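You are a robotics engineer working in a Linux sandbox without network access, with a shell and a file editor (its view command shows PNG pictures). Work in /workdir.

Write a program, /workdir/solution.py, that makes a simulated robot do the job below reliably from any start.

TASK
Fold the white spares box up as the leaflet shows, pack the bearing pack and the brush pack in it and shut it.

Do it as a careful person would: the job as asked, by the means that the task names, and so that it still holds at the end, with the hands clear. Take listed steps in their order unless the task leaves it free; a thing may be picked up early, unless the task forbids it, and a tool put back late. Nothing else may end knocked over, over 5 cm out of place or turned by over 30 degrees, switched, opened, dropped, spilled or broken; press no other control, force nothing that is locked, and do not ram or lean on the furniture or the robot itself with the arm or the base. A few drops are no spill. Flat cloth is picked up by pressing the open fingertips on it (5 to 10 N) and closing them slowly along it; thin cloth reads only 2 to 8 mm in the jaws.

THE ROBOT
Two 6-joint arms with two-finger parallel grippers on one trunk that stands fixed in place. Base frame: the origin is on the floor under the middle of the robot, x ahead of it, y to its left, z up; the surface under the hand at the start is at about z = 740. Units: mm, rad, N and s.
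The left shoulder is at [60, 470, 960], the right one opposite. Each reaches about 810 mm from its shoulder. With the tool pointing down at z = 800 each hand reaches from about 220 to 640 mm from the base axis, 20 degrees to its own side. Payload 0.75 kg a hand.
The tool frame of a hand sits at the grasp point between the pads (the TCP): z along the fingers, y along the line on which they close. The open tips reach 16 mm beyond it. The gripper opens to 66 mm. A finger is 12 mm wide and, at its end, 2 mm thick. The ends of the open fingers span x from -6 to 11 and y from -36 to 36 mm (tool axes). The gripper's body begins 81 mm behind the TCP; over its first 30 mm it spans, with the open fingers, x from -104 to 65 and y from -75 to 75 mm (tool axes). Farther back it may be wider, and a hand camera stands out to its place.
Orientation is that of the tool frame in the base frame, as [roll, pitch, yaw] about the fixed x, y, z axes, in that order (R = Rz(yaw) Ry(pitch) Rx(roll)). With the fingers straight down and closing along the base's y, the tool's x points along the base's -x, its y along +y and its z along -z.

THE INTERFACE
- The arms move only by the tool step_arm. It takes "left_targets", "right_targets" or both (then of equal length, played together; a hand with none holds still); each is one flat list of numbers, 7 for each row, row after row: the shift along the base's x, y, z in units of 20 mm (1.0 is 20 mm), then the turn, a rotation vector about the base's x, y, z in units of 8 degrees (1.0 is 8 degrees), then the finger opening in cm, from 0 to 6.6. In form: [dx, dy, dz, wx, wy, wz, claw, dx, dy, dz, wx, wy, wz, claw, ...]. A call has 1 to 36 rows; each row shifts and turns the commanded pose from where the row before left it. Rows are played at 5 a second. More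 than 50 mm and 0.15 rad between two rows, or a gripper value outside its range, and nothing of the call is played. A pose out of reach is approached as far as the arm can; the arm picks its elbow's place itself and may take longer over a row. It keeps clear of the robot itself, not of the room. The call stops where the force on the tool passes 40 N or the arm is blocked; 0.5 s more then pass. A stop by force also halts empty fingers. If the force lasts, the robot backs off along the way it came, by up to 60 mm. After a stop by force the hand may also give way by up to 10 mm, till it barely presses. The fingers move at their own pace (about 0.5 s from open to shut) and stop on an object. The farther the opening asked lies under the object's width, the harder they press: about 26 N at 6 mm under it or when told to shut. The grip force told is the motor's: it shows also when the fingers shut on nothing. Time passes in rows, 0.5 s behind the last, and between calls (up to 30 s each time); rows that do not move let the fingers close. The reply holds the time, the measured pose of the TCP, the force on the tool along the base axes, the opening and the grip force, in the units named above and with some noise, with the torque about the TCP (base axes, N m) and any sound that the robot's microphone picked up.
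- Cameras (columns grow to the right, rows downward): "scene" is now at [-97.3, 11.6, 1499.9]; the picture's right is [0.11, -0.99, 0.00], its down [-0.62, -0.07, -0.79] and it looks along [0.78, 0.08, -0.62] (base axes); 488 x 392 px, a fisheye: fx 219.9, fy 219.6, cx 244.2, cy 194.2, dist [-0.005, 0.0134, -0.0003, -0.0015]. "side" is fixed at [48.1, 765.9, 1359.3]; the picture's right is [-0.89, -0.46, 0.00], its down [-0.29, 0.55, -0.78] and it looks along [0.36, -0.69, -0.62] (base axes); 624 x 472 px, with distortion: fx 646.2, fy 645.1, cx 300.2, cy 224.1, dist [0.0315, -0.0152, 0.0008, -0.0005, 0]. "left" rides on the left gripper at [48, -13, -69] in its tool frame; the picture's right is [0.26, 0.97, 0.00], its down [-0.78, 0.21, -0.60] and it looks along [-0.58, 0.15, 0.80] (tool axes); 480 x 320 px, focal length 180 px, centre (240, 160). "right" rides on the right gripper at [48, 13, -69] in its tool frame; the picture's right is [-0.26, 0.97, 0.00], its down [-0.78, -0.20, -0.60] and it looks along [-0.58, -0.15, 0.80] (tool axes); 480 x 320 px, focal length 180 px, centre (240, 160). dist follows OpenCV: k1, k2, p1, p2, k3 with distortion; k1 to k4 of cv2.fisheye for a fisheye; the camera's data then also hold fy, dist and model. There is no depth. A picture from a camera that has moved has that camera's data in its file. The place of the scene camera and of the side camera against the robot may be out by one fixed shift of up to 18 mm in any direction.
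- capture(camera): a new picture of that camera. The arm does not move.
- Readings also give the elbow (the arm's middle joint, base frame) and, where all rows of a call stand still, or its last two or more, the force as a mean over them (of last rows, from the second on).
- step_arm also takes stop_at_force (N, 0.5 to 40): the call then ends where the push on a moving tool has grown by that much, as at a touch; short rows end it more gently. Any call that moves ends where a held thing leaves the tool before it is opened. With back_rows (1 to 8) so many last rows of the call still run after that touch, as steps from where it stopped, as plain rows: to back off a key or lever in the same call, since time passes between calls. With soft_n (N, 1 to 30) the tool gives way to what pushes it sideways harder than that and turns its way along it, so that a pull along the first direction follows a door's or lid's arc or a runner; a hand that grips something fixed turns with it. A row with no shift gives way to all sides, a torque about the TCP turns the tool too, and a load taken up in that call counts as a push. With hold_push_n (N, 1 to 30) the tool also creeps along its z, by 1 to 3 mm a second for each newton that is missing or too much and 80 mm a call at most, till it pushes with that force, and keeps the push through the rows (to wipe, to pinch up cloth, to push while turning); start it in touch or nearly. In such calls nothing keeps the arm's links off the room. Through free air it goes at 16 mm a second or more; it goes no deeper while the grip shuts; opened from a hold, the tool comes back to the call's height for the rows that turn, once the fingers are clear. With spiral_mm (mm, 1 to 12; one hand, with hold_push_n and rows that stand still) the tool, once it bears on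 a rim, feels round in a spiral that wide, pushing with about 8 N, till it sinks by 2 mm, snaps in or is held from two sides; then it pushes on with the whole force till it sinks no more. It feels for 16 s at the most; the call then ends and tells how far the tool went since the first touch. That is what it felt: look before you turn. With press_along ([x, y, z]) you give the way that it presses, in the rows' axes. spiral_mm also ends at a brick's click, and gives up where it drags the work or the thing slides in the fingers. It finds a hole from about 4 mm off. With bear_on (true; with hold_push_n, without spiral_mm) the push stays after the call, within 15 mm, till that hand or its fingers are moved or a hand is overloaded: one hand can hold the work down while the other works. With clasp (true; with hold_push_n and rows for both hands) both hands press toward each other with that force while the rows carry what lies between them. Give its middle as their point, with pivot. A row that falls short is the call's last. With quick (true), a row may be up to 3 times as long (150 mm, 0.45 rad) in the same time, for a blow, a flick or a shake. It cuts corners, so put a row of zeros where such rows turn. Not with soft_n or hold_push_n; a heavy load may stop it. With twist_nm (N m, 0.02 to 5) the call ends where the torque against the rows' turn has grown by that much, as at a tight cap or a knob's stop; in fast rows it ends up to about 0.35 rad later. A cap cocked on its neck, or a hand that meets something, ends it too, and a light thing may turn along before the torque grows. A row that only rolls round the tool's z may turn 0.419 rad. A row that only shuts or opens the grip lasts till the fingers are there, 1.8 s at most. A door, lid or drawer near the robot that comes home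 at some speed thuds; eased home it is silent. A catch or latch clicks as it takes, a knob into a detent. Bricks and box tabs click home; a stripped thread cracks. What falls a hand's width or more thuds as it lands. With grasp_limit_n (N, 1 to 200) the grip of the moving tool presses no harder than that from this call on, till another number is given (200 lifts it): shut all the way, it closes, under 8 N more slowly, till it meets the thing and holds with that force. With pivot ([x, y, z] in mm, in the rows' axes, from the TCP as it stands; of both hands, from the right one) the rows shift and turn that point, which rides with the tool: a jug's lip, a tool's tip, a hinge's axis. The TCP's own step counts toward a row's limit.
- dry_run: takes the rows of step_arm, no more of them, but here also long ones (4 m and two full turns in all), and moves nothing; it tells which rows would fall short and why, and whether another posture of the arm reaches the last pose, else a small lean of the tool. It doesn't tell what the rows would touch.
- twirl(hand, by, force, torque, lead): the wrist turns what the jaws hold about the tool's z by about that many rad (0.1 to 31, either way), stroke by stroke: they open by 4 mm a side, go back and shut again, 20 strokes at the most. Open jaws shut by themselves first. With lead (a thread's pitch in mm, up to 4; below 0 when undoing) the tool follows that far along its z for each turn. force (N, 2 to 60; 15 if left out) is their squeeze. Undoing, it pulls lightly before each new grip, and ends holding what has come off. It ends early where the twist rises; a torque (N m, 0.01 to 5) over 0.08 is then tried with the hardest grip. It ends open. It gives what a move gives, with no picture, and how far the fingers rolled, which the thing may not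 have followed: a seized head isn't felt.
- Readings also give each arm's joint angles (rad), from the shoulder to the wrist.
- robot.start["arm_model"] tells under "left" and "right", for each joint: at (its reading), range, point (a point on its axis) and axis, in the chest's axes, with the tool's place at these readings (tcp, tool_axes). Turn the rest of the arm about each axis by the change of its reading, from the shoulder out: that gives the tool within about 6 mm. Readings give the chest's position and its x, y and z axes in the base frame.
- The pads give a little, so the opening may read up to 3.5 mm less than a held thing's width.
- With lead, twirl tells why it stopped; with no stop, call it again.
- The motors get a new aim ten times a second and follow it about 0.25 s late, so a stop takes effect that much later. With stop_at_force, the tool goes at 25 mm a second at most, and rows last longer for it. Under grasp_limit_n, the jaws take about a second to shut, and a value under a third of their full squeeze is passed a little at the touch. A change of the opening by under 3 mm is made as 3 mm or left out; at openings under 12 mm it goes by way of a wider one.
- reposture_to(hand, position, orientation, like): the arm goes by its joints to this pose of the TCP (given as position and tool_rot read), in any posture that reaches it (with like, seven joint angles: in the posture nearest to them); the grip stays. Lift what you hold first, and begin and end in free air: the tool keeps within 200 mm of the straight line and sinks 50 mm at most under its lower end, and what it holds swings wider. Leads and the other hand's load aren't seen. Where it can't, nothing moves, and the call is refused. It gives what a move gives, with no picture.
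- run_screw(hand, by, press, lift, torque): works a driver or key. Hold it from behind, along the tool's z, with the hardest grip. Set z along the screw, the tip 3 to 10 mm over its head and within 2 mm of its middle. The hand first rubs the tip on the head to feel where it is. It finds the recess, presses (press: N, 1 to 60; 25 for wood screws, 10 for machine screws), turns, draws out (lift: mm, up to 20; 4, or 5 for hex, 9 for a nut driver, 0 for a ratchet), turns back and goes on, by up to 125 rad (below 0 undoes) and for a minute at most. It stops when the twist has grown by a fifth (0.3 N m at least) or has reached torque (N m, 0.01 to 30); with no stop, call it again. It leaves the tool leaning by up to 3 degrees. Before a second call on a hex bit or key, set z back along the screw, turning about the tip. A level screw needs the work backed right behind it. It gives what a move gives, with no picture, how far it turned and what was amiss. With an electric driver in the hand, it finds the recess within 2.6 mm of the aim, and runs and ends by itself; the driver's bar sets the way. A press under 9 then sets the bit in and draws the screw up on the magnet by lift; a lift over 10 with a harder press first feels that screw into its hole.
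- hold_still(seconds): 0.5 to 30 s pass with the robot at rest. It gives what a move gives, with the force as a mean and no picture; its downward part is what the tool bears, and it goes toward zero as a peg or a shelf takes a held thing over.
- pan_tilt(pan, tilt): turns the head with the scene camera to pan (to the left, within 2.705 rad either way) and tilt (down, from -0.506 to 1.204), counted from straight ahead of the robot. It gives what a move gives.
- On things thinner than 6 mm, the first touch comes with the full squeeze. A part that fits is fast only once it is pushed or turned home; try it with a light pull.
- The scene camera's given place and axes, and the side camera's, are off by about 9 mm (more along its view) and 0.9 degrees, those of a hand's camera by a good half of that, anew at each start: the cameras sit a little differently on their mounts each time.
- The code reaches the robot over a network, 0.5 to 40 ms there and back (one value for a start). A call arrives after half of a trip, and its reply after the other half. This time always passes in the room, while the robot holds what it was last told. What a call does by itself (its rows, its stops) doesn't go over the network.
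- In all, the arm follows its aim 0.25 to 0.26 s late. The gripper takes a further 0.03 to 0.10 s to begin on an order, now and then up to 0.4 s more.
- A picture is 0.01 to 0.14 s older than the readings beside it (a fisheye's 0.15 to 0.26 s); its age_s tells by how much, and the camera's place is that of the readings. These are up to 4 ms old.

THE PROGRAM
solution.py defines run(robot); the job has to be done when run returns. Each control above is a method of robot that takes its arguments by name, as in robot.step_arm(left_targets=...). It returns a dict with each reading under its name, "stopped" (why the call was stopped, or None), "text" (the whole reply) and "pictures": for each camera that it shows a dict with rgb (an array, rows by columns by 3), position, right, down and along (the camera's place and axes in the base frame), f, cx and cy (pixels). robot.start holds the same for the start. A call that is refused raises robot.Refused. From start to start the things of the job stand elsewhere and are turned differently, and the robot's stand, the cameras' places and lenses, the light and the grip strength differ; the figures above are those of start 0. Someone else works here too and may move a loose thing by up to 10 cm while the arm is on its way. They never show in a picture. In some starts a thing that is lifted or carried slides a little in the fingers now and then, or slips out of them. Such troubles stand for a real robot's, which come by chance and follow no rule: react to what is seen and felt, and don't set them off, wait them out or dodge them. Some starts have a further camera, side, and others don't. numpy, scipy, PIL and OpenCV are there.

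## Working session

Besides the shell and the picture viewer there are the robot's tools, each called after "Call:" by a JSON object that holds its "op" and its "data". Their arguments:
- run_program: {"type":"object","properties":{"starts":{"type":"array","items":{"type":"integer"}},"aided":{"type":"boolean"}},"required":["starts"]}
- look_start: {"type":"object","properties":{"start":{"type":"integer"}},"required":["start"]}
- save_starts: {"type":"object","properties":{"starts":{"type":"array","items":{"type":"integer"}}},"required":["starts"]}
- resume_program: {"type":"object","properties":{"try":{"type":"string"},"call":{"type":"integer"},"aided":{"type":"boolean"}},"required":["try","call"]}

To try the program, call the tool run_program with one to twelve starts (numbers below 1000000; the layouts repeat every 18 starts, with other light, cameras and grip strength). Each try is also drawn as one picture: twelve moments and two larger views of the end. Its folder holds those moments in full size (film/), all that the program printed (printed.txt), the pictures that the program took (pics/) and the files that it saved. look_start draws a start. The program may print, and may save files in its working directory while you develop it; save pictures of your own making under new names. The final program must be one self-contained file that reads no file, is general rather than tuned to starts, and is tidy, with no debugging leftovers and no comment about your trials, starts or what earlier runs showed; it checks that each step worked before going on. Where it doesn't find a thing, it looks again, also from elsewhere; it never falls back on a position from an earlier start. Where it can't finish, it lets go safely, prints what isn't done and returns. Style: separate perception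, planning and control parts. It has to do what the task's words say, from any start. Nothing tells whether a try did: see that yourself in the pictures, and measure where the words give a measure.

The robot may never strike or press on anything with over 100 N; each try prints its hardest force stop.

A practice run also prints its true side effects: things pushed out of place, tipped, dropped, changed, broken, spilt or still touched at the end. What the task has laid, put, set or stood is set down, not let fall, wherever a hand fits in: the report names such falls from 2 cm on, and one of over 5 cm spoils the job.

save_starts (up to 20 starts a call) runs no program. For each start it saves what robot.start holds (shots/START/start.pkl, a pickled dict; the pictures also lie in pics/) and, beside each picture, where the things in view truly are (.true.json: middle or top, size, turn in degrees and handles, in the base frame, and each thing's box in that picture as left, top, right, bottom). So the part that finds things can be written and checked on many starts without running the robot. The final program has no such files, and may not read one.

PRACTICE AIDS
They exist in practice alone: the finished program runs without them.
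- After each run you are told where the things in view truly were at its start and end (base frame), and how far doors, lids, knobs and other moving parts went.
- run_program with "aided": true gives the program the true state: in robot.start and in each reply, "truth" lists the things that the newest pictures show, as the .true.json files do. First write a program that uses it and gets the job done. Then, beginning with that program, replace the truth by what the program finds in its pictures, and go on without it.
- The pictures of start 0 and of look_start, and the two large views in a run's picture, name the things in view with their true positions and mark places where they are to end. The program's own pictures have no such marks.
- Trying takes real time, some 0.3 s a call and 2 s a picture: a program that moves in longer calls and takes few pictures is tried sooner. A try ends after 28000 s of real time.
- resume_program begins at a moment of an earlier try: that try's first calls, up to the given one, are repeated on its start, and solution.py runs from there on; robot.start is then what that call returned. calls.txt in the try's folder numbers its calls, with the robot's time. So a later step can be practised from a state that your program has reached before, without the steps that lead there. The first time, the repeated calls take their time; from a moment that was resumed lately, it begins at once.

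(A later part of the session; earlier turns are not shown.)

View /workdir/tmp/m.png

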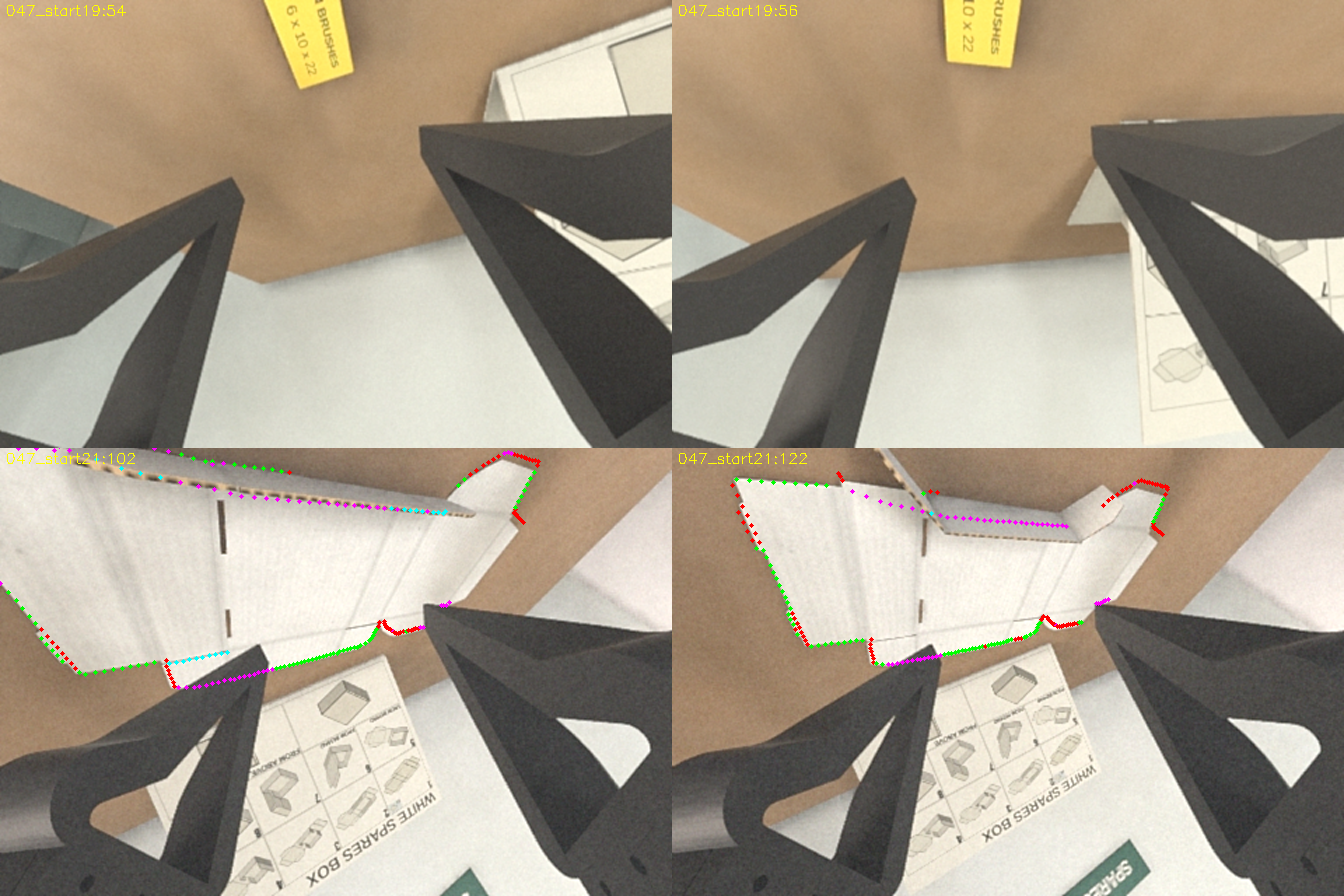

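```bash
cd /workdir && wc -l src/*.py && cat src/e_job.py
```

```text
  138 src/a_geometry.py
  146 src/a_model.py
  388 src/b_perception.py
  211 src/c_control.py
  489 src/d_planning.py
  452 src/e_job.py
 1824 total


# ------------------------------------------------------------------------------------------------
# The job: looking, acting and checking, step by step
# ------------------------------------------------------------------------------------------------

HEAD_PAN, HEAD_TILT = 0.15, 0.85
# For each look at the flat blank: the distance, the tool's lean, swing and roll, and the spot on the blank.
CALIBRATION_LOOKS = ((350, 5, 0, 60, 30), (260, 12, 0, 50, 60), (220, 30, 20, -60, -60), (220, 30, -20, -10, 100),
                     (210, 5, 15, 40, -100), (210, 35, 0, 80, 0), (190, 10, -15, 10, -80))
PACK_PLACES = {"bearing pack": -16.0, "brush pack": 39.0}
LOCKED_FOLDS = {"front wall": 90, "wall top": 87, "inner wall": 92, "left side": 90, "right side": 89,
                "left front ear": 90, "right front ear": 90}
NIP_TILTS = (-2.8, -1.8, -3.8, -2.8, -1.0, -4.6)
TRIES = 6


class Job:
    def __init__(self, robot):
        self.robot = robot
        self.hands = Hands(robot)
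        self.planner = Planner(self.hands)
        self.box = None
        self.locked = {}
        self.scene_pose = None

    # Moving

    def perform(self, moves, frame=None):
        """Plays a manoeuvre, given in this frame or else in the box's, and checks it move by move."""
        clicks = self.hands.clicks
        for move in moves:
            if move.till_click and self.hands.clicks > clicks:
                continue
            placed = {side: [point.placed(self.box.pose if frame is None else frame) for point in path]
                      for side, path in move.paths.items()}
            options = {"grasp_limit_n": move.squeeze} if move.squeeze else None
            played = self.hands.move(move.free, options, **placed)
            if not played and move.sliding and self.hands.lost_hold:
                played = self.hands.move(move.free, options, **placed)
            if not played:
                raise Failure("a move was stopped")
            for side in placed:
                arm = self.hands[side]
                if move.exact:
                    arm.settle_aim(0.8)
                    self.hands.close_in([side])
                if move.lag and arm.lag > move.lag:
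                    raise Failure(f"the {side} hand met something")
                if move.width and not move.width[0] <= arm.width <= move.width[1]:
                    raise Failure(f"the {side} hand doesn't hold what it should")
                if move.trim:
                    arm.trim_push()
                if move.confirm:
                    self.confirm(side)
            if move.wait:
                self.hands.wait(move.wait)

    def go_to_rest(self, *sides):
        for side in sorted(sides, key=lambda side: -tip_of(self.hands[side].target)[2]):
            if np.linalg.norm(step_between(self.hands[side].target, RESTS[side].pose)) > 3:
                self.perform(rest(side), np.eye(4))

    def let_go(self):
        """Takes the pressure off, opens the jaws where they hold something and draws the hands back."""
        for side in sorted(SIDES, key=lambda side: np.linalg.norm(self.hands[side].push)):
            arm = self.hands[side]
            if tip_of(arm.pose)[2] < TABLE_Z + 230:
                grip = min(arm.width + 16, 66) if arm.width > 0.5 else 0
                self.hands.move(False, **{side: Waypoint(grip=grip, push=np.zeros(3), rows=3)})
                arm.restart()
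                ways = [unit(Z - arm.pose[:3, 2]) * 100, -arm.pose[:3, 2] * 80, Z * 70]
                points = [shifted(Waypoint(arm.pose), way) for way in ways]
                reachable = [point for point in points if arm.joints_for(point.pose, arm.q) is not None]
                self.hands.move(True, **{side: reachable[:1] or Waypoint()})
            self.go_to_rest(side)

    def try_to(self, action):
        """Runs an action; where it fails, lets go and gives the reason."""
        try:
            action()
        except Failure as failure:
            self.let_go()
            return failure
        return None

    # Looking

    def view(self, camera):
        picture = self.robot.capture(camera=camera)["pictures"][camera]
        if camera == "scene":
            view = View(picture, self.scene_pose)
        else:
            arm = self.hands[camera]
            view = View(picture, true_camera_pose(camera, arm.q, arm.calibration))
        if self.scene_pose is not None:
            view.balance_on(self.box)
            for side in SIDES:
                arm = self.hands[side]
                blocks = hand_blocks(side, arm.width)
                view.blank_out(apply(arm.pose, block_points(blocks[5:] if side == camera else blocks)))
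        return view

    def find_blank(self):
        """Looks for the flat blank with the head, turning it further if need be."""
        start = Box(flat_pose(420, 100, 0, TABLE_Z))
        for pan in (HEAD_PAN, HEAD_PAN + 0.5, HEAD_PAN - 0.5):
            self.robot.pan_tilt(pan=pan, tilt=HEAD_TILT)
            self.box, match = find_box(self.view("scene"), start, np.radians(np.arange(-180, 180, 4)))
            if match > 0.45:
                return
        raise Failure("the flat box isn't to be seen")

    def sight_blank(self, side, look, first):
        """Shows the blank to a hand's camera; gives the sighting, or None if the blank doesn't fit."""
        distance, lean, swing, roll, spot = look
        sign = 1 if side == "left" else -1
        foci = [apply(self.box.pose, (x, spot + 40 * sign + y, 0)) for x in (-90, -40, 10) for y in range(-160, 161, 40)]
        choices = [(side, pose) for focus in foci
                   for pose in self.planner.viewpoints(side, [distance], [lean], [roll * sign], focus, swing * sign)]
        choice = self.planner.best_viewpoint(choices, self.box, self.box.rim_points())
        if choice is None:
            return None
        self.perform([by(side, Waypoint(choice[1], 66, by_joints=True), free=True)], np.eye(4))
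        view, box = self.view(side), self.box
        if first:
            box = find_box(view, box, yaw_of(box.pose) + np.radians(np.arange(-15, 16, 3)))[0]
        fit = Fit([view], box, 1e-3, {}, 14 if first else 8)
        if not fit.good:
            return None
        return side, self.hands[side].q.copy(), inverse(box.pose) @ view.pose, fit.camera_information()

    def calibrate_arms(self):
        """Learns where the hands truly are from looks at the flat blank; tells if it lay still."""
        self.find_blank()
        before, sightings = self.box.pose, []
        for side in SIDES:
            for look in CALIBRATION_LOOKS:
                sighting = self.sight_blank(side, look, sum(seen[0] == side for seen in sightings) < 1)
                if sighting:
                    sightings.append(sighting)
                    pose, calibrations, misses = calibrate(
                        sightings, self.box.pose, {name: self.hands[name].calibration for name in SIDES})
                    self.box = Box(pose)
                    for name in SIDES:
                        self.hands[name].calibration = calibrations[name]
            self.go_to_rest(side)
        known = self.box
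        self.find_blank()
        moved = np.linalg.norm(step_between(before, self.box.pose) * [1, 1, 1, 100, 100, 100]) > 12
        if moved or any(sum(seen[0] == side for seen in sightings) < 4 for side in SIDES) or misses.max() > 12:
            return False
        view = self.view("scene")
        view.pose = nudged(view.pose, np.r_[known.pose[:3, 3] - self.box.pose[:3, 3], 0, 0, 0])
        self.box = known
        Fit([view], known, 1e-3, {}, 6)
        self.scene_pose = view.pose
        view.balance_on(known)
        self.planner.table = Table(view, known)
        return True

    def get_bearings(self):
        self.hands.move(**{side: RESTS[side].changed(grip=66) for side in SIDES})
        if not any(self.calibrate_arms() for _ in range(3)):
            raise Failure("the hands' cameras can't make out the flat box")

    def close_view(self, names, sides=SIDES, distances=(250, 320)):
        """A view of the box from one of these hands, with the named panels well in it, and that hand."""
        everything = self.box.rim_points()
        special = self.box.rim_points(names) if names else everything
        targets = np.vstack([everything[::3], special[np.linspace(0, len(special) - 1, 200).astype(int)]])
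        choices = [(side, pose) for side in sides for pose in self.planner.viewpoints(
            side, distances, (0, 12, 24, 36), range(-180, 180, 20), targets.mean(0))]
        choice = self.planner.best_viewpoint(choices, self.box, targets)
        if choice is None:
            raise Failure("no hand gets a view of the box")
        side, pose = choice
        self.go_to_rest(other(side))
        self.perform([by(side, Waypoint(pose, 66, by_joints=True), free=True)], np.eye(4))
        return self.view(side), side

    def fit_box(self, views, unsure, place_spread):
        """Fits the box to the views; unsure gives a range for each fold that may lie anywhere in it.

        Gives the fit, and how clearly the least clear of those folds is seen.
        """
        spreads = {**dict.fromkeys(self.loose_folds(), 2.5), **dict.fromkeys(unsure, 4.0)}
        box, lead = self.box, np.inf
        for _ in range(2):
            box = before = Box(Fit(views, box, place_spread, spreads, 0.4 * len(views)).box.pose, box.angles)
            if unsure:
                angles, lead = best_folds(views, box, unsure)
                box = box.folded(angles)
            if all(abs(box.angles[name] - before.angles[name]) < 10 for name in unsure):
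                break
        return Fit(views, box, 4, spreads, 0.4 * len(views)), lead

    def loose_folds(self):
        return [name for name, angle in self.box.angles.items() if angle and name not in self.locked]

    def look(self, unsure=None):
        """Brings the box's place and folds up to date; searches the table if it isn't where it was."""
        unsure = {name: limits for name, limits in (unsure or {}).items() if name not in self.locked}
        for attempt in range(3):
            if attempt:
                self.go_to_rest(*SIDES)
                view = self.view("scene")
                self.box = find_box(view, self.box, yaw_of(self.box.pose) + np.radians(np.arange(-48, 49, 4)))[0]
                self.box = Box(self.fit_box([view], unsure, 8)[0].box.pose, self.box.angles)
            view, side = self.close_view(list(unsure), distances=(250 + 40 * attempt, 320 + 40 * attempt))
            fit, lead = self.fit_box([view], unsure, 12)
            if fit.agreeing > fit.opposing and (lead < 20 or not fit.good):
                self.box = Box(fit.box.pose, self.box.angles)
                fit, lead = self.fit_box([view, self.close_view(list(unsure), [other(side)])[0]], unsure, 5)
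            if fit.good:
                self.box = fit.box
                return
        raise Failure("the box can't be made out")

    def confirm(self, side):
        """Checks from a hovering hand that the box is still in its place, and corrects that place."""
        view, spreads = self.view(side), dict.fromkeys(self.loose_folds(), 1.5)
        camera = view.pose
        fit = Fit([view], self.box, 2.5, spreads, 0.7)
        if fit.opposing > max(15, 1.5 * fit.agreeing):
            raise Failure("the box isn't where it was")
        if fit.good and self.hands[side].grip > 20:
            spot = np.r_[tip_of(self.hands[side].pose)[:2], TABLE_Z]
            self.box = Box(fit.seen_from(view, camera, spot), self.box.angles)

    def locate_pack(self, name):
        """A pack's rough pose, from the head or else from the right hand flown over the table."""
        table = self.planner.table
        bounds = (table.near - 60, table.right - 20), (760, 450)
        self.go_to_rest(*SIDES)
        pose = find_pack(self.view("scene"), name, *bounds, 3.0)
        for y in (-300, -150, 0):
            if pose is None:
                self.perform([by("right", aim((360, y, 980), slanted(X, 12), X, grip=66, by_joints=True), free=True)],
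                             np.eye(4))
                pose = find_pack(self.view("right"), name, *bounds, 2.0)
        if pose is None:
            raise Failure(f"the {name} isn't to be seen")
        return pose

    # Placing the box

    def shift_box(self, goal):
        """Drags or carries the box toward a pose."""
        motion = inverse(self.box.pose) @ goal
        if min(self.box.angles["left side"], self.box.angles["right side"]) > 70:
            spots = [(x, y) for x in (-81.5, 81.5) for y in (0, 35, -35)]
            manoeuvre = carry_box
        else:
            spots = [(0, 40), (0, -40), (-40, 60), (40, 60), (-40, -60), (40, -60)]
            manoeuvre = slide_blank
        for share in (1, 0.5):
            part = nudged(np.eye(4), share * step_between(np.eye(4), motion))
            moves = self.planner.choose((manoeuvre(side, spot, flip, part) for spot in spots
                                         for side in SIDES for flip in (1, -1)), self.box.pose, 3)
            if moves:
                self.go_to_rest(other(next(iter(moves[0].paths))))
                if self.try_to(lambda: self.perform(moves)) is None:
                    self.box = Box(self.box.pose @ part, self.box.angles)
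                return
        raise Failure("the box is out of reach")

    def work(self, variants, wish, needs=()):
        """Does one of the manoeuvres, after bringing the box to where that is possible."""
        for _ in range(TRIES):
            moves = self.planner.stands_well(self.box, needs) and self.planner.choose(variants, self.box.pose)
            if moves:
                self.go_to_rest(other(next(iter(moves[0].paths))))
                return self.perform(moves)
            flat = min(self.box.angles["left side"], self.box.angles["right side"]) <= 70
            yaw_deg = np.degrees(yaw_of(self.box.pose))
            goal = self.planner.station(variants, self.box, wish, needs, [yaw_deg]) if flat else None
            if goal is None:
                goal = self.planner.station(variants, self.box, wish, needs, [0, 10, -10, 20, -20, 30, -30])
            if goal is None:
                raise Failure("there is no place on the table where the hands can do it")
            self.clear_packs()
            self.shift_box(goal)
            self.look()
        raise Failure("the box doesn't get to its place")

    def achieve(self, what, done, attempt, unsure):
        """Repeats an attempt till a look shows that it has worked."""
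        trouble = "it didn't stay"
        for count in range(TRIES):
            if done():
                return
            trouble = self.try_to(lambda: attempt(count)) or trouble
            self.look(unsure)
        if not done():
            raise Failure(f"{what}: {trouble}")

    # The steps

    def lift(self, name, wish):
        flap = FLAPS[name]
        edge = flap.place(15 - flap.depth, 0)[:2]

        def attempt(count):
            self.work([lift_flap(flap, flip, NIP_TILTS[count]) for flip in self.flips(flap)], wish, [edge])
            self.box = self.box.folded({name: 23})

        self.achieve(f"the {name} doesn't lift", lambda: self.box.angles[name] > 12, attempt, {name: (0, 45)})

    @staticmethod
    def flips(flap):
        return (-1, 1) if flap.inward[0] < 0 else (1, -1)

    def fold(self, name, wish, wanted_deg, slack_deg):
        flap, top = FLAPS[name], wanted_deg / CREASE_KEEPS

        def attempt(count):
            nonlocal top
            now = self.box.angles[name]
            if now > wanted_deg / 2:
                top = min(top + (wanted_deg - now) / CREASE_KEEPS, 168)
            self.work([fold_flap(flap, flip, now, top) for flip in self.flips(flap)], wish)
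            ears = {ear: -7 for ear, panel in PANELS.items() if panel.parent == name}
            self.box = self.box.folded({name: wanted_deg, **ears})

        self.lift(name, wish)
        self.achieve(f"the {name} doesn't stay up", lambda: self.box.angles[name] > wanted_deg - slack_deg,
                     attempt, {name: (0, 111)})

    def fold_ear(self, name, wish, wanted_deg):
        def attempt(count):
            flips = (1, -1) if "front" in name else (-1, 1)
            top = wanted_deg / CREASE_KEEPS + 4 * count
            self.work([turn_ear(name, flip, self.box.angles[name], top) for flip in flips], wish)
            self.box = self.box.folded({name: wanted_deg})

        self.achieve(f"the {name} doesn't stay in", lambda: self.box.angles[name] > wanted_deg - 8,
                     attempt, {name: (-15, 111)})

    def fold_front(self):
        def attempt(count):
            clicks = self.hands.clicks
            try:
                self.work([close_front(self.box.angles)], (400, 25))
            finally:
                if self.hands.clicks > clicks:
                    self.locked = LOCKED_FOLDS
                    self.box = self.box.folded(LOCKED_FOLDS)

        self.achieve("the front wall doesn't lock", lambda: self.locked, attempt,
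                     {"front wall": (0, 92), "inner wall": (8, 112)})

    def fold_back_wall(self):
        def attempt(count):
            self.work([raise_back_wall(self.box.angles)], (385, -30))
            self.box = self.box.folded({"back wall": 41, "lid": 4})

        self.achieve("the back wall doesn't come up", lambda: self.box.angles["back wall"] > 30,
                     attempt, {"back wall": (0, 66), "lid": (-9, 45)})

    def fold_box(self):
        for side in SIDES:
            self.fold(f"{side} side", (400, 85), 86, 7)
        self.lift("inner wall", (400, -30))
        for side in SIDES:
            self.fold_ear(f"{side} front ear", (400, -30), 89)
        for side in SIDES:
            self.fold_ear(f"{side} back ear", (400, 30), 92)
        self.fold_front()
        self.fold("lid flap", (392, -130), 69, 7)
        for side in SIDES:
            self.fold(f"{side} lid wing", (392, -130), 93, 4)
        self.fold_back_wall()

    def carry_pack(self, name, pose, goals, height):
        """Follows a pack with the right hand's camera till it lies under the hand, then moves it to a goal."""
        for _ in range(TRIES):
            hold, goal = self.planner.pack_hold(name, pose, goals, height)
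            self.perform(hover_over(pose, hold), np.eye(4))
            seen = find_pack(self.view("right"), name, pose[:2, 3] - 170, pose[:2, 3] + 170, 1.0, pose[2, 3])
            if seen is None:
                raise Failure(f"the {name} isn't where it was")
            step, pose = step_between(pose, turned_like(seen, pose)), turned_like(seen, pose)
            if np.linalg.norm(step[:3]) < 14 and abs(step[5]) < 0.2:
                return self.perform(move_pack(name, pose, goal, hold, height), np.eye(4))
        raise Failure(f"the {name} doesn't lie still")

    def clear_packs(self):
        """Lays the packs aside where they would be in the way of the folding."""
        table = self.planner.table
        if self.box.angles["back wall"] > 30:
            return
        aside = max(table.right + 80, -370)
        places = [flat_pose(x, aside, yaw, TABLE_Z)
                  for x in np.arange(max(table.near + 70, 320), 610, 35) for yaw in (0, -0.4, 0.4)]
        for _ in range(2 * TRIES):
            poses = {name: self.locate_pack(name) for name in PACK_SIZES}
            waiting = [name for name in poses if poses[name][1, 3] > aside + 45]
            if not waiting:
                return
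            name = min(waiting, key=lambda name: poses[name][0, 3])
            pose, (second,) = poses.pop(name), poses.values()
            free = [place for place in places if np.linalg.norm(place[:2, 3] - second[:2, 3]) > 120]
            self.try_to(lambda: self.carry_pack(name, pose, free, LOW_CARRY))
        raise Failure("the packs can't be laid aside")

    def is_packed(self, name):
        """Looks into the box for a pack."""
        middle = self.box.pose[:2, 3]
        pose = find_pack(self.close_view(["floor"])[0], name, middle - 130, middle + 130, 1.5, TABLE_Z + BOARD)
        if pose is None:
            return False
        corners = apply(inverse(self.box.pose) @ pose, cuboid_corners(PACK_SIZES[name]))
        return np.abs(corners[:, :2]).max() < 70

    def pack(self, name):
        def attempt(count):
            pose = self.locate_pack(name)
            goal = self.box.pose @ flat_pose(0, PACK_PLACES[name], 0, BOARD)
            self.carry_pack(name, pose, [goal], HIGH_CARRY)

        self.achieve(f"the {name} doesn't get into the box", lambda: self.is_packed(name), attempt, {})

    def lid_angle(self):
        return self.box.angles["back wall"] + self.box.angles["lid"]

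    def shut(self):
        def attempt(count):
            if self.lid_angle() > 165:
                self.work([press_lid(side, flip) for side in SIDES for flip in (1, -1)], (385, -30))
            else:
                self.work([shut_lid(self.box.angles)], (385, -30))
            self.box = self.box.folded({"back wall": 88, "lid": 93, "lid flap": 88})

        self.achieve("the lid doesn't stay shut", lambda: self.lid_angle() > 175, attempt, {"lid": (30, 96)})

    def do_all(self, first=0):
        stages = [("finding the box", self.get_bearings), ("laying the packs aside", self.clear_packs),
                  ("folding the box", self.fold_box),
                  *((f"packing the {name}", lambda name=name: self.pack(name)) for name in PACK_SIZES),
                  ("shutting the box", self.shut)][first:]
        for index, (_, stage) in enumerate(stages):
            try:
                stage()
            except (Failure, self.robot.Refused) as failure:
                print(f"Not done: {', '.join(name for name, _ in stages[index:])} ({failure}).")
                return self.let_go()
        self.go_to_rest(*SIDES)


def run(robot):
    Job(robot).do_all()
```

```bash
cd /workdir && cat src/d_planning.py
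```

```text
# ------------------------------------------------------------------------------------------------
# Planning: manoeuvres, as lists of moves in the frame of the thing that is worked on
# ------------------------------------------------------------------------------------------------

DOWN = np.diag([-1.0, 1.0, -1.0])
RESTS = {"left": Waypoint(make_pose(DOWN, (300, 400, 1000)), push=np.zeros(3), by_joints=True, fixed=True),
         "right": Waypoint(make_pose(DOWN, (300, -400, 1000)), push=np.zeros(3), by_joints=True, fixed=True)}
CREASE_KEEPS = 0.595      # the share of a held fold that stays after the card has sprung back
CREASE_SECONDS = 8.0
FIRM, GENTLE = 200.0, 9.0
LOW_CARRY, HIGH_CARRY = 30.0, 75.0


class Move:
    """Waypoints for one hand or both, how to play them, and what has to hold after them."""

    free = False         # nothing is touched
    squeeze = None       # the limit of the grip
    sliding = False      # the jaws slide along what they touch, so they may lose it
    till_click = False   # left out once the tabs have clicked
    exact = False        # the goal is insisted on
    trim = False         # the push is corrected by its reading
    wait = 0.0           # seconds to stay
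    width = None         # the range that the opening has to be in
    lag = None           # how far the fingertips may fall short
    confirm = False      # the hand's camera checks that the box is still in its place

    def __init__(self, paths, **terms):
        self.paths = {side: path if isinstance(path, list) else [path] for side, path in paths.items()}
        vars(self).update(terms)


def by(side, path, **terms):
    return Move({side: path}, **terms)


def aim(tip, along, across, offset=0.0, flip=1, **terms):
    """The waypoint that has tip at offset from the middle between the fingertips, toward across."""
    pose = tip_pose(tip, along, np.multiply(across, flip, dtype=float))
    return Waypoint(pose @ make_pose(position=(0, -offset * flip, 0)), **terms)


def shifted(point, shift, **terms):
    return Waypoint(make_pose(point.pose[:3, :3], point.pose[:3, 3] + shift), **terms)


def slanted(toward, angle_deg):
    """The direction that is turned from straight down toward a level one."""
    angle = np.radians(angle_deg)
    return np.sin(angle) * np.asarray(toward, float) - np.cos(angle) * Z


def approach(side, goal, grip, heights, way=Z, confirm=True):
    """Comes to the first height over a waypoint from anywhere, then sinks in stages."""
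    hover = by(side, shifted(goal, way * heights[0], grip=grip, by_joints=True), free=True, confirm=confirm)
    return [hover] + [by(side, shifted(goal, way * height), free=True, lag=9) for height in heights[1:]]


def press_down(side, point, force):
    return [by(side, [point, Waypoint(push=-force / 2 * Z)], lag=9, trim=True),
            by(side, Waypoint(push=-force * Z, rows=2), trim=True)]


def leave(side, point, height=90.0, way=Z):
    return [by(side, [Waypoint(push=np.zeros(3)), shifted(point, way * height)], free=True)]


def pinch(side, width=None, squeeze=FIRM):
    return [by(side, [Waypoint(grip=0), Waypoint(rows=3)], squeeze=squeeze, width=width)]


def rest(side):
    return [by(side, RESTS[side], free=True)]


def other(side):
    return SIDES[1 - SIDES.index(side)]


def pinned(side, spot, along, across, work):
    """The work, done by one hand while the other presses the box onto the table."""
    tip = aim([*spot, 5], along, across)
    return (approach(side, tip, 0, (95, 17, 5)) + press_down(side, tip, 16)
            + work + rest(other(side)) + leave(side, tip))


class Flap:
    """A flap that is folded up from the table: the hand for it, and the place on its crease."""

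    def __init__(self, name, side, shift, lean_deg=0.0, pin=None):
        panel = PANELS[name]
        self.name, self.side, self.lean_deg, self.pin = name, side, lean_deg, pin
        self.depth, self.inward = panel.depth, -panel.outward
        self.origin = panel.hinge * [1, 1, 0] + Y * shift

    def place(self, inward, height):
        return self.origin + inward * self.inward + height * Z


FLOOR_PIN = ("right", (0, -65), (0.1, 0.8, -1), Y)
LID_PIN = ("right", (0, 150), (0, 0.6, -1), X)
FLAPS = {flap.name: flap for flap in (
    Flap("left side", "left", 58, 15, FLOOR_PIN), Flap("right side", "left", 58, 22, FLOOR_PIN),
    Flap("inner wall", "right", 0), Flap("lid flap", "left", 0, 20, LID_PIN),
    Flap("left lid wing", "left", 26, 15, LID_PIN), Flap("right lid wing", "left", 26, 15, LID_PIN))}


def lift_flap(flap, flip, tilt_deg, top_deg=45.0):
    """Presses beside the crease with one finger, nips the flap's edge with the other and tilts it up."""
    side, span = flap.side, min(66.0, flap.depth + 10)

    def nip(angle_deg, width, **terms):
        along = slanted(-flap.inward, angle_deg)
        return aim(flap.place(6.5, 4.5), along, flap.inward, width / 2, flip, **terms)

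    level = nip(tilt_deg, span, rows=2)
    return approach(side, level, span, (80, 20, 7)) + press_down(side, level, 18) + [
        by(side, [nip(tilt_deg, span - 4, grip=span - 14, drag=-Z), Waypoint(rows=3)], squeeze=GENTLE),
        by(side, nip(tilt_deg + 4, span - 4, rows=8)),
        by(side, nip(top_deg, span - 4 - top_deg / 10, rows=10), wait=3),
        by(side, [nip(top_deg - 10, 66, grip=66, rows=4), nip(0, 66, rows=5)])] + leave(side, nip(0, 66))


def fold_flap(flap, flip, now_deg, top_deg):
    """Pushes a lifted flap over with the outer finger and keeps it there till the crease has set."""
    def behind(angle_deg, bias=3.0):
        cos, sin = np.cos(np.radians(angle_deg)), np.sin(np.radians(angle_deg))
        if angle_deg <= 90:
            inward, height = (bias - flap.depth) * cos - 1.5 * sin, max(flap.depth * sin - 17, 1)
        else:
            inward, height = (17 - flap.depth) * cos - 1.5 * sin, (flap.depth - 17) * sin - 1.5 * cos
        return aim(flap.place(inward, height + 3.5), slanted(-Y, flap.lean_deg), flap.inward, -33, flip, speed=8)

    def arc(first, last, bias=3.0):
        return [behind(angle, bias) for angle in np.linspace(first, last, int(abs(last - first) / 8) + 2)]

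    side, first = flap.side, min(max(now_deg - 8, 20), 75)
    back = arc(top_deg, min(CREASE_KEEPS * top_deg - 12, 75), -6)
    return pinned(*flap.pin, approach(side, shifted(behind(first), 4 * Z - 13 * flap.inward), 66, (85, 0)) + [
        by(side, arc(first, top_deg), exact=True, wait=CREASE_SECONDS), by(side, back)] + leave(side, back[-1]))


def on_panel(name, angles, spot, along, flip, **terms):
    """The waypoint that pinches a panel at a spot of the flat blank, with the fingers along it."""
    pose = panel_poses(angles)[name] @ tip_pose([*spot, BOARD / 2], [*along, 0], Z * flip)
    return Waypoint(pose, **terms)


def turn_ear(name, flip, now_deg, top_deg):
    """Takes an ear from above and turns it into the box, far enough for it to stay square."""
    panel = PANELS[name]
    out, end = np.sign(panel.hinge[:2])
    side = "left" if end > 0 else "right"

    def held(angle_deg, **terms):
        return on_panel(name, {panel.parent: 87, name: angle_deg}, (115 * out, 118.3 * end), (-out, 0), flip, **terms)

    def arc(first, last):
        return [held(angle) for angle in np.linspace(first, last, int(abs(last - first) / 7) + 2)[1:]]

    square = CREASE_KEEPS * top_deg + 3
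    work = approach(side, held(now_deg), 36, (80, 0)) + pinch(side, (0.5, 6)) + [
        by(side, arc(now_deg, top_deg), exact=False, wait=CREASE_SECONDS, width=(0.5, 6)),
        by(side, arc(top_deg, square)), by(side, Waypoint(grip=24, rows=3))] + leave(side, held(square), 75)
    return pinned(other(side), (0, -112 * end), (0.1, 0.5 * end, -1), Y, work)


ROLL_X = 42.0


def across_front(y, z, tilt_deg, offset, **terms):
    """A waypoint of the hand that works on the front wall; it leans forward by the tilt."""
    return aim((ROLL_X, y, z), slanted(Y, tilt_deg), Y, offset, **terms)


def raise_front_wall():
    """Slips the outer finger under the lifted inner wall and brings the front wall upright."""
    def outer(y, z, tilt_deg):
        return across_front(y, z + 1.5, tilt_deg, -33, speed=8)

    push = [outer(-165, 5, 45), outer(-150, 12, 45), outer(-138, 22, 45), outer(-122, 36, 42),
            outer(-102, 44, 38), outer(-84, 45, 33)]
    return approach("right", outer(-213, 6, 45), 66, (85, 24, 4)) + [
        by("right", outer(-200, 6, 45), free=True), by("right", push, wait=5),
        by("right", [outer(-102, 44, 33), outer(-130, 45, 33)]), by("right", outer(-175, 115, 33), free=True)]


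def roll_inner_wall(now):
    """One finger strokes the inner wall over the ears and down while the other backs the front wall."""
    def stroke(front, top, inner, out, high, push=(0, 0)):
        poses = panel_poses({"front wall": max(front, now["front wall"] - 5), "wall top": max(top, now["wall top"]),
                             "inner wall": max(inner, min(now["inner wall"] - 5, 95))})
        stroking = apply(poses["inner wall"], [0, -143.4 - out, -1.5])[1:]
        span = stroking - apply(poses["front wall"], [0, -81.6 - high, -1])[1:]
        tilt_deg, width = min(np.degrees(np.arctan2(span[1], span[0])), 60), np.linalg.norm(span)
        return across_front(*stroking, tilt_deg, width / 2, grip=width, speed=5, push=np.array([0, *push], float))

    first = stroke(0, 0, 0, 34, 48)
    strokes = [
        [first, stroke(68, 3, 28, 38, 48), stroke(84, 8, 38, 42, 48), stroke(85, 12, 60, 44, 45)],
        [stroke(85, 13, 80, 45, 42), stroke(86, 14, 95, 46, 38, (0, -3))],
        [stroke(86, 15, 110, 46, 34, (-2, -7)), stroke(85, 20, 120, 46, 30, (-3, -10))],
        [stroke(83, 32, 122, 46, 26, (0, -9)), Waypoint(rows=8)],
        [across_front(-64, 28, 0, 13, grip=26, push=-4 * Z, speed=5),
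         across_front(-68, 28, 0, 9, grip=18, push=np.zeros(3), speed=5)]]
    both_walls = [across_front(-78.2, 26, 0, 0, grip=0, rows=3), Waypoint(rows=6)]
    return (approach("right", first, first.grip, (60, 12), unit(Z / 2 - Y), confirm=False)
            + [by("right", path, sliding=True) for path in strokes]
            + [by("right", both_walls, sliding=True, squeeze=GENTLE, width=(7.5, 18), lag=18)])


def press_tabs():
    """Presses on the wall's top, while the right hand holds the walls together, till the tabs click."""
    along = slanted(X, 22)
    aside = by("left", aim((-110, 30, 130), along, X, grip=0, by_joints=True), free=True)
    moves = [aside, by("left", aim((-77, -72, 118), along, X), free=True)]
    for y in (-71.5, -74.5, -69):
        top = aim((-55, y, 62), along, X)
        moves += [by("left", shifted(top, -along * gap, push=np.zeros(3)), free=True, till_click=True) for gap in (20, 8)]
        moves += [by("left", [shifted(top, along * force / 6, push=-force * Z, rows=3), Waypoint(rows=3)], till_click=True)
                  for force in (10, 18, 24)]
        moves += [by("right", Waypoint(grip=0, rows=6), squeeze=squeeze, sliding=True, till_click=True)
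                  for squeeze in (FIRM, GENTLE)]
    return moves + leave("left", top, 60, -along) + [by("right", Waypoint(grip=30, rows=3)), aside] + rest("left")


def close_front(now):
    """Raises the front wall, rolls the inner wall over and presses its tabs into the floor."""
    along = slanted(-Y, 25)
    clamp, loose = (aim((x, 25, 28), along, X) for x in (-81.5, -85.5))
    moves = approach("left", loose, 45, (90, 35, 0), -along) + [
        by("left", [clamp.changed(grip=0), Waypoint(rows=3)], squeeze=FIRM, width=(0.5, 6)),
        by("left", Waypoint(push=-12 * Z, rows=2))]
    if now["front wall"] < 32:
        moves += raise_front_wall()
        now = {**now, "front wall": 43}
    moves += roll_inner_wall(now)
    moves += [by("left", [Waypoint(push=np.zeros(3)), Waypoint(grip=30, rows=3)])] + leave("left", clamp, 80)
    return moves + press_tabs() + leave("right", across_front(-78.2, 24, 0, 0))


def from_behind(y, z, rise_deg, **terms):
    return aim((0, y, z), slanted(-Y, 90 - rise_deg), X, **terms)


def on_lid(wall_deg, lid_deg, out=138.0, **terms):
    """The shut left fingers against the lid's outside, this far out from its crease."""
    angles = {"back wall": wall_deg, "lid": lid_deg}
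    pose = panel_poses(angles)["lid"]
    rise = np.interp(wall_deg + lid_deg, [33, 90, 130], [22, 40, 50])
    corner = 6 * np.sqrt(1 - (slanted(-Y, 90 - rise) @ pose[:3, 2]) ** 2)
    return from_behind(*apply(pose, (0, 136.5 + out, -corner))[1:], rise, **terms)


def behind_lid(wall_deg):
    """Brings the left fingers under a lid that slants up."""
    under = on_lid(max(wall_deg - 10, 13), 0)
    far = shifted(under, 55 * Y)
    return [by("left", from_behind(*(tip_of(far.pose)[1:] + [15, 100]), 50, grip=0, by_joints=True), free=True),
            by("left", far, free=True), by("left", shifted(under, 0), free=True)]


def raise_back_wall(now):
    """Lifts the lid by its flap to break the back wall's crease, then stands the wall up from behind."""
    def held(wall_deg, flap_deg, out=0.0, pull=0.0, **terms):
        point = on_panel("lid flap", {"back wall": wall_deg, "lid flap": flap_deg}, (0, 312 + out), (0, -1), -1)
        return shifted(point, pull * slanted(Y, 90 + wall_deg), **terms)

    work, wall = [], now["back wall"]
    if wall < 17:
        first = min(now["lid flap"] - 3, 67)
        work += [by("left", held(wall, first, 70, grip=30, by_joints=True), free=True, confirm=True),
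                 by("left", held(wall, first), free=True, lag=9)] + pinch("left", (0.5, 6))
        work += [by("left", [held(angle, first - angle / 5, pull=3) for angle in np.linspace(wall, 62, 11)[1:]], wait=6),
                 by("left", [held(angle, first - angle / 5, pull=1) for angle in np.linspace(56, 26, 5)]),
                 by("left", held(24, first - 3, grip=30, rows=3)), by("left", held(24, first - 3, 50), free=True)]
        wall = 23
    up = [on_lid(angle, 8, 132, speed=15) for angle in np.linspace(wall - 3, 90, 10)] + [on_lid(90, 14)]
    down = [on_lid(angle, 0) for angle in (80, 65, 50, 34)]
    work += behind_lid(wall) + [by("left", up, wait=CREASE_SECONDS, lag=9), by("left", down),
                                by("left", [shifted(down[-1], 60 * Y), shifted(down[-1], 70 * Y + 110 * Z)], free=True)]
    return pinned("right", (0, 15), (0, 0.37, -1), X, work)


def shut_lid(now):
    """One hand lowers the lid while the other steers its flap in behind the front wall."""
    def at(y, z, **terms):
        return aim((0, y, z), (0, 1, -0.6), Z, **terms)

    def on_flap(flap_deg):
        pose = panel_poses({"back wall": 90, "lid": 61, "lid flap": flap_deg})["lid flap"]
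        return at(*apply(pose, (0, 330, -1.5))[1:], speed=8)

    def lowered(lid_deg, **terms):
        return on_lid(90, lid_deg, 125, speed=8, **terms)

    wall = now["back wall"]
    moves = behind_lid(wall) + [
        by("left", [on_lid(angle, 8, 130, speed=15) for angle in np.linspace(wall - 3, 90, 7)], lag=9),
        by("right", at(-130, 130, grip=0, by_joints=True), free=True),
        by("left", [lowered(angle) for angle in (15, 28, 40, 46)], lag=7),
        by("left", [lowered(angle) for angle in (52, 57, 61)], lag=7),
        by("right", on_flap(42), free=True),
        by("right", [on_flap(angle) for angle in (60, 75, 90, 105)])]
    moves += [Move({"left": lowered(angle), "right": at(y, z, speed=6)})
              for angle, y, z in ((67, -58, 78), (72, -55, 68), (75, -50, 67), (80, -58, 66))]
    moves += [by("right", [at(-95, 68), at(-130, 100)], free=True)] + rest("right")
    home = [lowered(85), lowered(90.5, push=-4 * Z), Waypoint(rows=3)]
    return moves + [by("left", home, wait=CREASE_SECONDS)] + leave("left", lowered(90))


def press_lid(side, flip):
    tip = aim((0, -50, 58), slanted(Y if side == "right" else -Y, 15), X, flip=flip)
    return approach(side, tip, 0, (90, 30)) + [
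        by(side, [tip.changed(speed=5), Waypoint(push=-5 * Z, rows=3)], wait=CREASE_SECONDS)] + leave(side, tip)


def slide_blank(side, spot, flip, motion):
    """Presses on the flat blank with the open fingertips and drags it by a motion of its frame."""
    start = aim([*spot, 4.5], -Z, X, flip=flip)
    end = Waypoint(motion @ start.pose, speed=8)
    way = end.pose[:3, 3] - start.pose[:3, 3] + 1e-3 * X
    end = end.changed(push=5 * unit(way) - 12 * Z, drag=unit(way) - Z / 2)
    return approach(side, start, 66, (80, 16, 5)) + press_down(side, start, 12) + [by(side, end)] + leave(side, end)


def carry_box(side, spot, flip, motion):
    """Takes the box by a side wall and draws it over the table by a motion of its frame."""
    held, loose = (aim((x, spot[1], 30), -Z, X, flip=flip) for x in (spot[0], spot[0] * 1.03))
    end = Waypoint(motion @ held.pose, speed=12)
    return approach(side, loose, 40, (80, 0)) + [
        by(side, [held.changed(grip=0), Waypoint(rows=3)], squeeze=FIRM, width=(0.5, 6)),
        by(side, shifted(end, Z, speed=12), width=(0.5, 6)), by(side, end.changed(grip=34, rows=3))] + leave(side, end, 80)


def over_pack(pose, hold, height, **terms):
    """The right hand over a pack. The hold is the tool's lean along the pack, and its flip."""
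    lean_deg, flip = hold
    return aim(pose[:3, 3] + height * Z, slanted(pose[:3, 0], lean_deg), pose[:3, 1], flip=flip, **terms)


def hover_over(pose, hold):
    return [by("right", over_pack(pose, hold, 140, grip=66, by_joints=True), free=True)]


def move_pack(name, start, end, hold, height):
    """Takes a pack by its long sides, carries it low, lifts it to a height near its end and sets it down."""
    width = PACK_SIZES[name][1]
    held = (width - 5, width + 3)
    grasp, release = over_pack(start, hold, 7), over_pack(end, hold, 6.5)
    way = step_between(grasp.pose, release.pose)
    near = Waypoint(nudged(grasp.pose, way * max(1 - 200 / np.linalg.norm(way[:3]), 0)))
    return approach("right", grasp, 66, (100, 28, 0))[1:] + pinch("right", held) + [
        by("right", shifted(grasp, LOW_CARRY * Z, speed=15), free=True, width=held),
        by("right", [shifted(near, LOW_CARRY * Z), shifted(near, height * Z), shifted(release, height * Z)],
           free=True, width=held),
        by("right", shifted(release, 20 * Z, speed=20), free=True, width=held, lag=9),
        by("right", release.changed(speed=7)), by("right", Waypoint(grip=width + 7, rows=2))] + leave("right", release, 110)


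# ------------------------------------------------------------------------------------------------
# Planning: whether a manoeuvre can be done, where to do it, and where to look from
# ------------------------------------------------------------------------------------------------

STAND = np.array([[[-300, -700, 780], [190, 700, 830]]], float)
LONGEST_REACH = 596.0


class Planner:
    """Tries manoeuvres out on the model. A margin is in mm, or in hundredths of a rad for a joint."""

    def __init__(self, hands):
        self.hands, self.table = hands, None

    def joint_margin(self, side, q):
        reach = np.linalg.norm(arm_chain(side, q)[2][3] - SHOULDERS[side])
        return min(LONGEST_REACH - reach, 100 * np.minimum(q - JOINT_LOW, JOINT_HIGH - q).min() - 8, 100 * abs(q[4]) - 30)

    def hand(self, side, q, grip):
        """The tool's pose, the hand's blocks, points on them, and points along the forearm."""
        pose, _, joints = arm_chain(side, q + self.hands[side].calibration[:6])
        blocks = hand_blocks(side, grip)
        forearm = joints[2] + np.linspace(0, 1, 8)[:, None] * (joints[3] - joints[2])
        return pose, blocks, apply(pose, block_points(blocks)).reshape(-1, 3), forearm

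    def room_margin(self, hand):
        _, _, points, forearm = hand
        margins = [outside_blocks(STAND, points).min() - 10, outside_blocks(STAND, forearm).min() - 40]
        if self.table:
            margins.append(self.table.room_behind(points - 0.6 * (points[:, 2:] - TABLE_Z) * X) - 10)
        return min(margins)

    @staticmethod
    def gap_between(first, second):
        if np.linalg.norm(first[0][:3, 3] - second[0][:3, 3]) > 420:
            return np.inf
        gaps = []
        for (pose, blocks, _, _), (_, _, points, forearm) in ((first, second), (second, first)):
            gaps += [outside_blocks(blocks, apply(inverse(pose), points)).min(),
                     outside_blocks(blocks, apply(inverse(pose), forearm)).min() - 30]
        return min(gaps)

    def margin(self, moves, frame, enough=0.0):
        """The least margin of the moves, played from the rests; gives up once it is under enough."""
        state = {side: (self.hands[side].joints_for(RESTS[side].pose), 66.0) for side in SIDES}
        least, stages = np.inf, []
        for move in moves:
            for side, path in move.paths.items():
                for point in path:
                    first, grip = state[side]
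                    q = first if point.pose is None else self.hands[side].joints_for(
                        point.placed(frame).pose, None if point.by_joints else first)
                    if q is None or not point.by_joints and np.abs(q - first).max() > 2:
                        return -np.inf
                    least = min(least, self.joint_margin(side, q))
                    if point.push is not None and point.push[2] < -5 and self.table:
                        least = min(least, tip_of(tool_pose(side, q))[0] - self.table.near - 12)
                    if least < enough:
                        return least
                    for share in (0.15, 0.4, 0.7, 0.85, 1) if point.by_joints else (1,):
                        state[side] = (first + share * (q - first), grip if point.grip is None else point.grip)
                        stages.append((side, dict(state)))
        for side, state in stages:
            moving, still = (self.hand(name, *state[name]) for name in (side, other(side)))
            least = min(least, self.room_margin(moving), self.gap_between(moving, still) - 4)
            if least < enough:
                break
        return least

    def choose(self, variants, frame, enough=0.0):
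        """The first of these manoeuvres that has enough margin, or None."""
        return next((moves for moves in variants if self.margin(moves, frame, enough) >= enough), None)

    def pack_hold(self, name, start, ends, height):
        """The most upright way to hold a pack that reaches one of the ends, and that end."""
        for enough in (10.0, 0.0):
            for lean_deg, end, flip in itertools.product((0, 8, -8, 16, -16, 24, -24, 32, -32), ends, (1, -1)):
                hold, end = (lean_deg, flip), turned_like(end, start)
                moves = hover_over(start, hold) + move_pack(name, start, end, hold, height)
                if self.margin(moves, np.eye(4), enough) >= enough:
                    return hold, end
        raise Failure(f"the {name} is out of reach")

    def stands_well(self, box, needs, spare=0.0):
        """Whether the box is on the table with these points of it, and clear of what stands there."""
        support = apply(box.pose, [(*point, 0) for point in [(-55, -80), (-55, 80), *needs]])
        return (support[:, 0].min() >= self.table.near + spare
                and self.table.room_behind(np.vstack(box.corners())) >= 10 + spare)

    def station(self, variants, box, wish, needs, yaws_deg):
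        """The box's pose nearest to the wished place at which one of the manoeuvres goes with ease."""
        shifts = sorted(itertools.product(range(-30, 136, 15), range(-120, 121, 15), yaws_deg),
                        key=lambda s: s[0] ** 2 + s[1] ** 2 + (3 * (s[2] - yaws_deg[0])) ** 2)
        for enough in (8.0, 3.0):
            for x, y, yaw_deg in shifts:
                pose = flat_pose(wish[0] + x, wish[1] + y, np.radians(yaw_deg), box.pose[2, 3])
                if self.stands_well(Box(pose, box.angles), needs, enough) and self.choose(variants, pose, enough):
                    return pose
        return None

    def viewpoints(self, side, distances, leans_deg, rolls_deg, focus, swing_deg=0.0):
        """Tool poses whose camera has the focus in the middle of what the fingers leave free."""
        heading = np.arctan2(*(focus - SHOULDERS[side])[1::-1])
        sight = CAMERA_MOUNTS[side][:3, :3] @ unit([0, -85, 180])
        for distance, lean, roll in itertools.product(distances, leans_deg, rolls_deg):
            rotation = (turn(Z * heading) @ turn(-Y * np.radians(lean)) @ turn(X * np.radians(swing_deg))
                        @ turn(Z * np.radians(roll)) @ DOWN)
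            yield make_pose(rotation, focus - rotation @ (CAMERA_MOUNTS[side][:3, 3] + distance * sight))

    def best_viewpoint(self, choices, box, targets):
        """Of these (side, tool pose), the safe one that shows most of the targets, and largest."""
        def worth(choice):
            side, pose = choice
            local = apply(inverse(pose @ CAMERA_MOUNTS[side]), targets)
            across, down = (local[:, :2] / np.maximum(local[:, 2:], 1) * 180).T
            free = (np.abs(across) < 230) & (down > -152) & (down < np.interp(np.abs(across), [70, 170], [-28, 5]))
            return (free / np.linalg.norm(local, axis=1) ** 0.5).sum()

        rim = box.rim_points()
        for side, pose in sorted(choices, key=worth, reverse=True):
            q = self.hands[side].joints_for(pose)
            if q is not None and self.joint_margin(side, q) > 5:
                hand = self.hand(side, q, 66)
                if self.room_margin(hand) > 20 and outside_blocks(hand[1], apply(inverse(pose), rim)).min() > 45 \
                        and tip_of(pose)[2] > TABLE_Z + 65:
                    return side, pose
        return None
```

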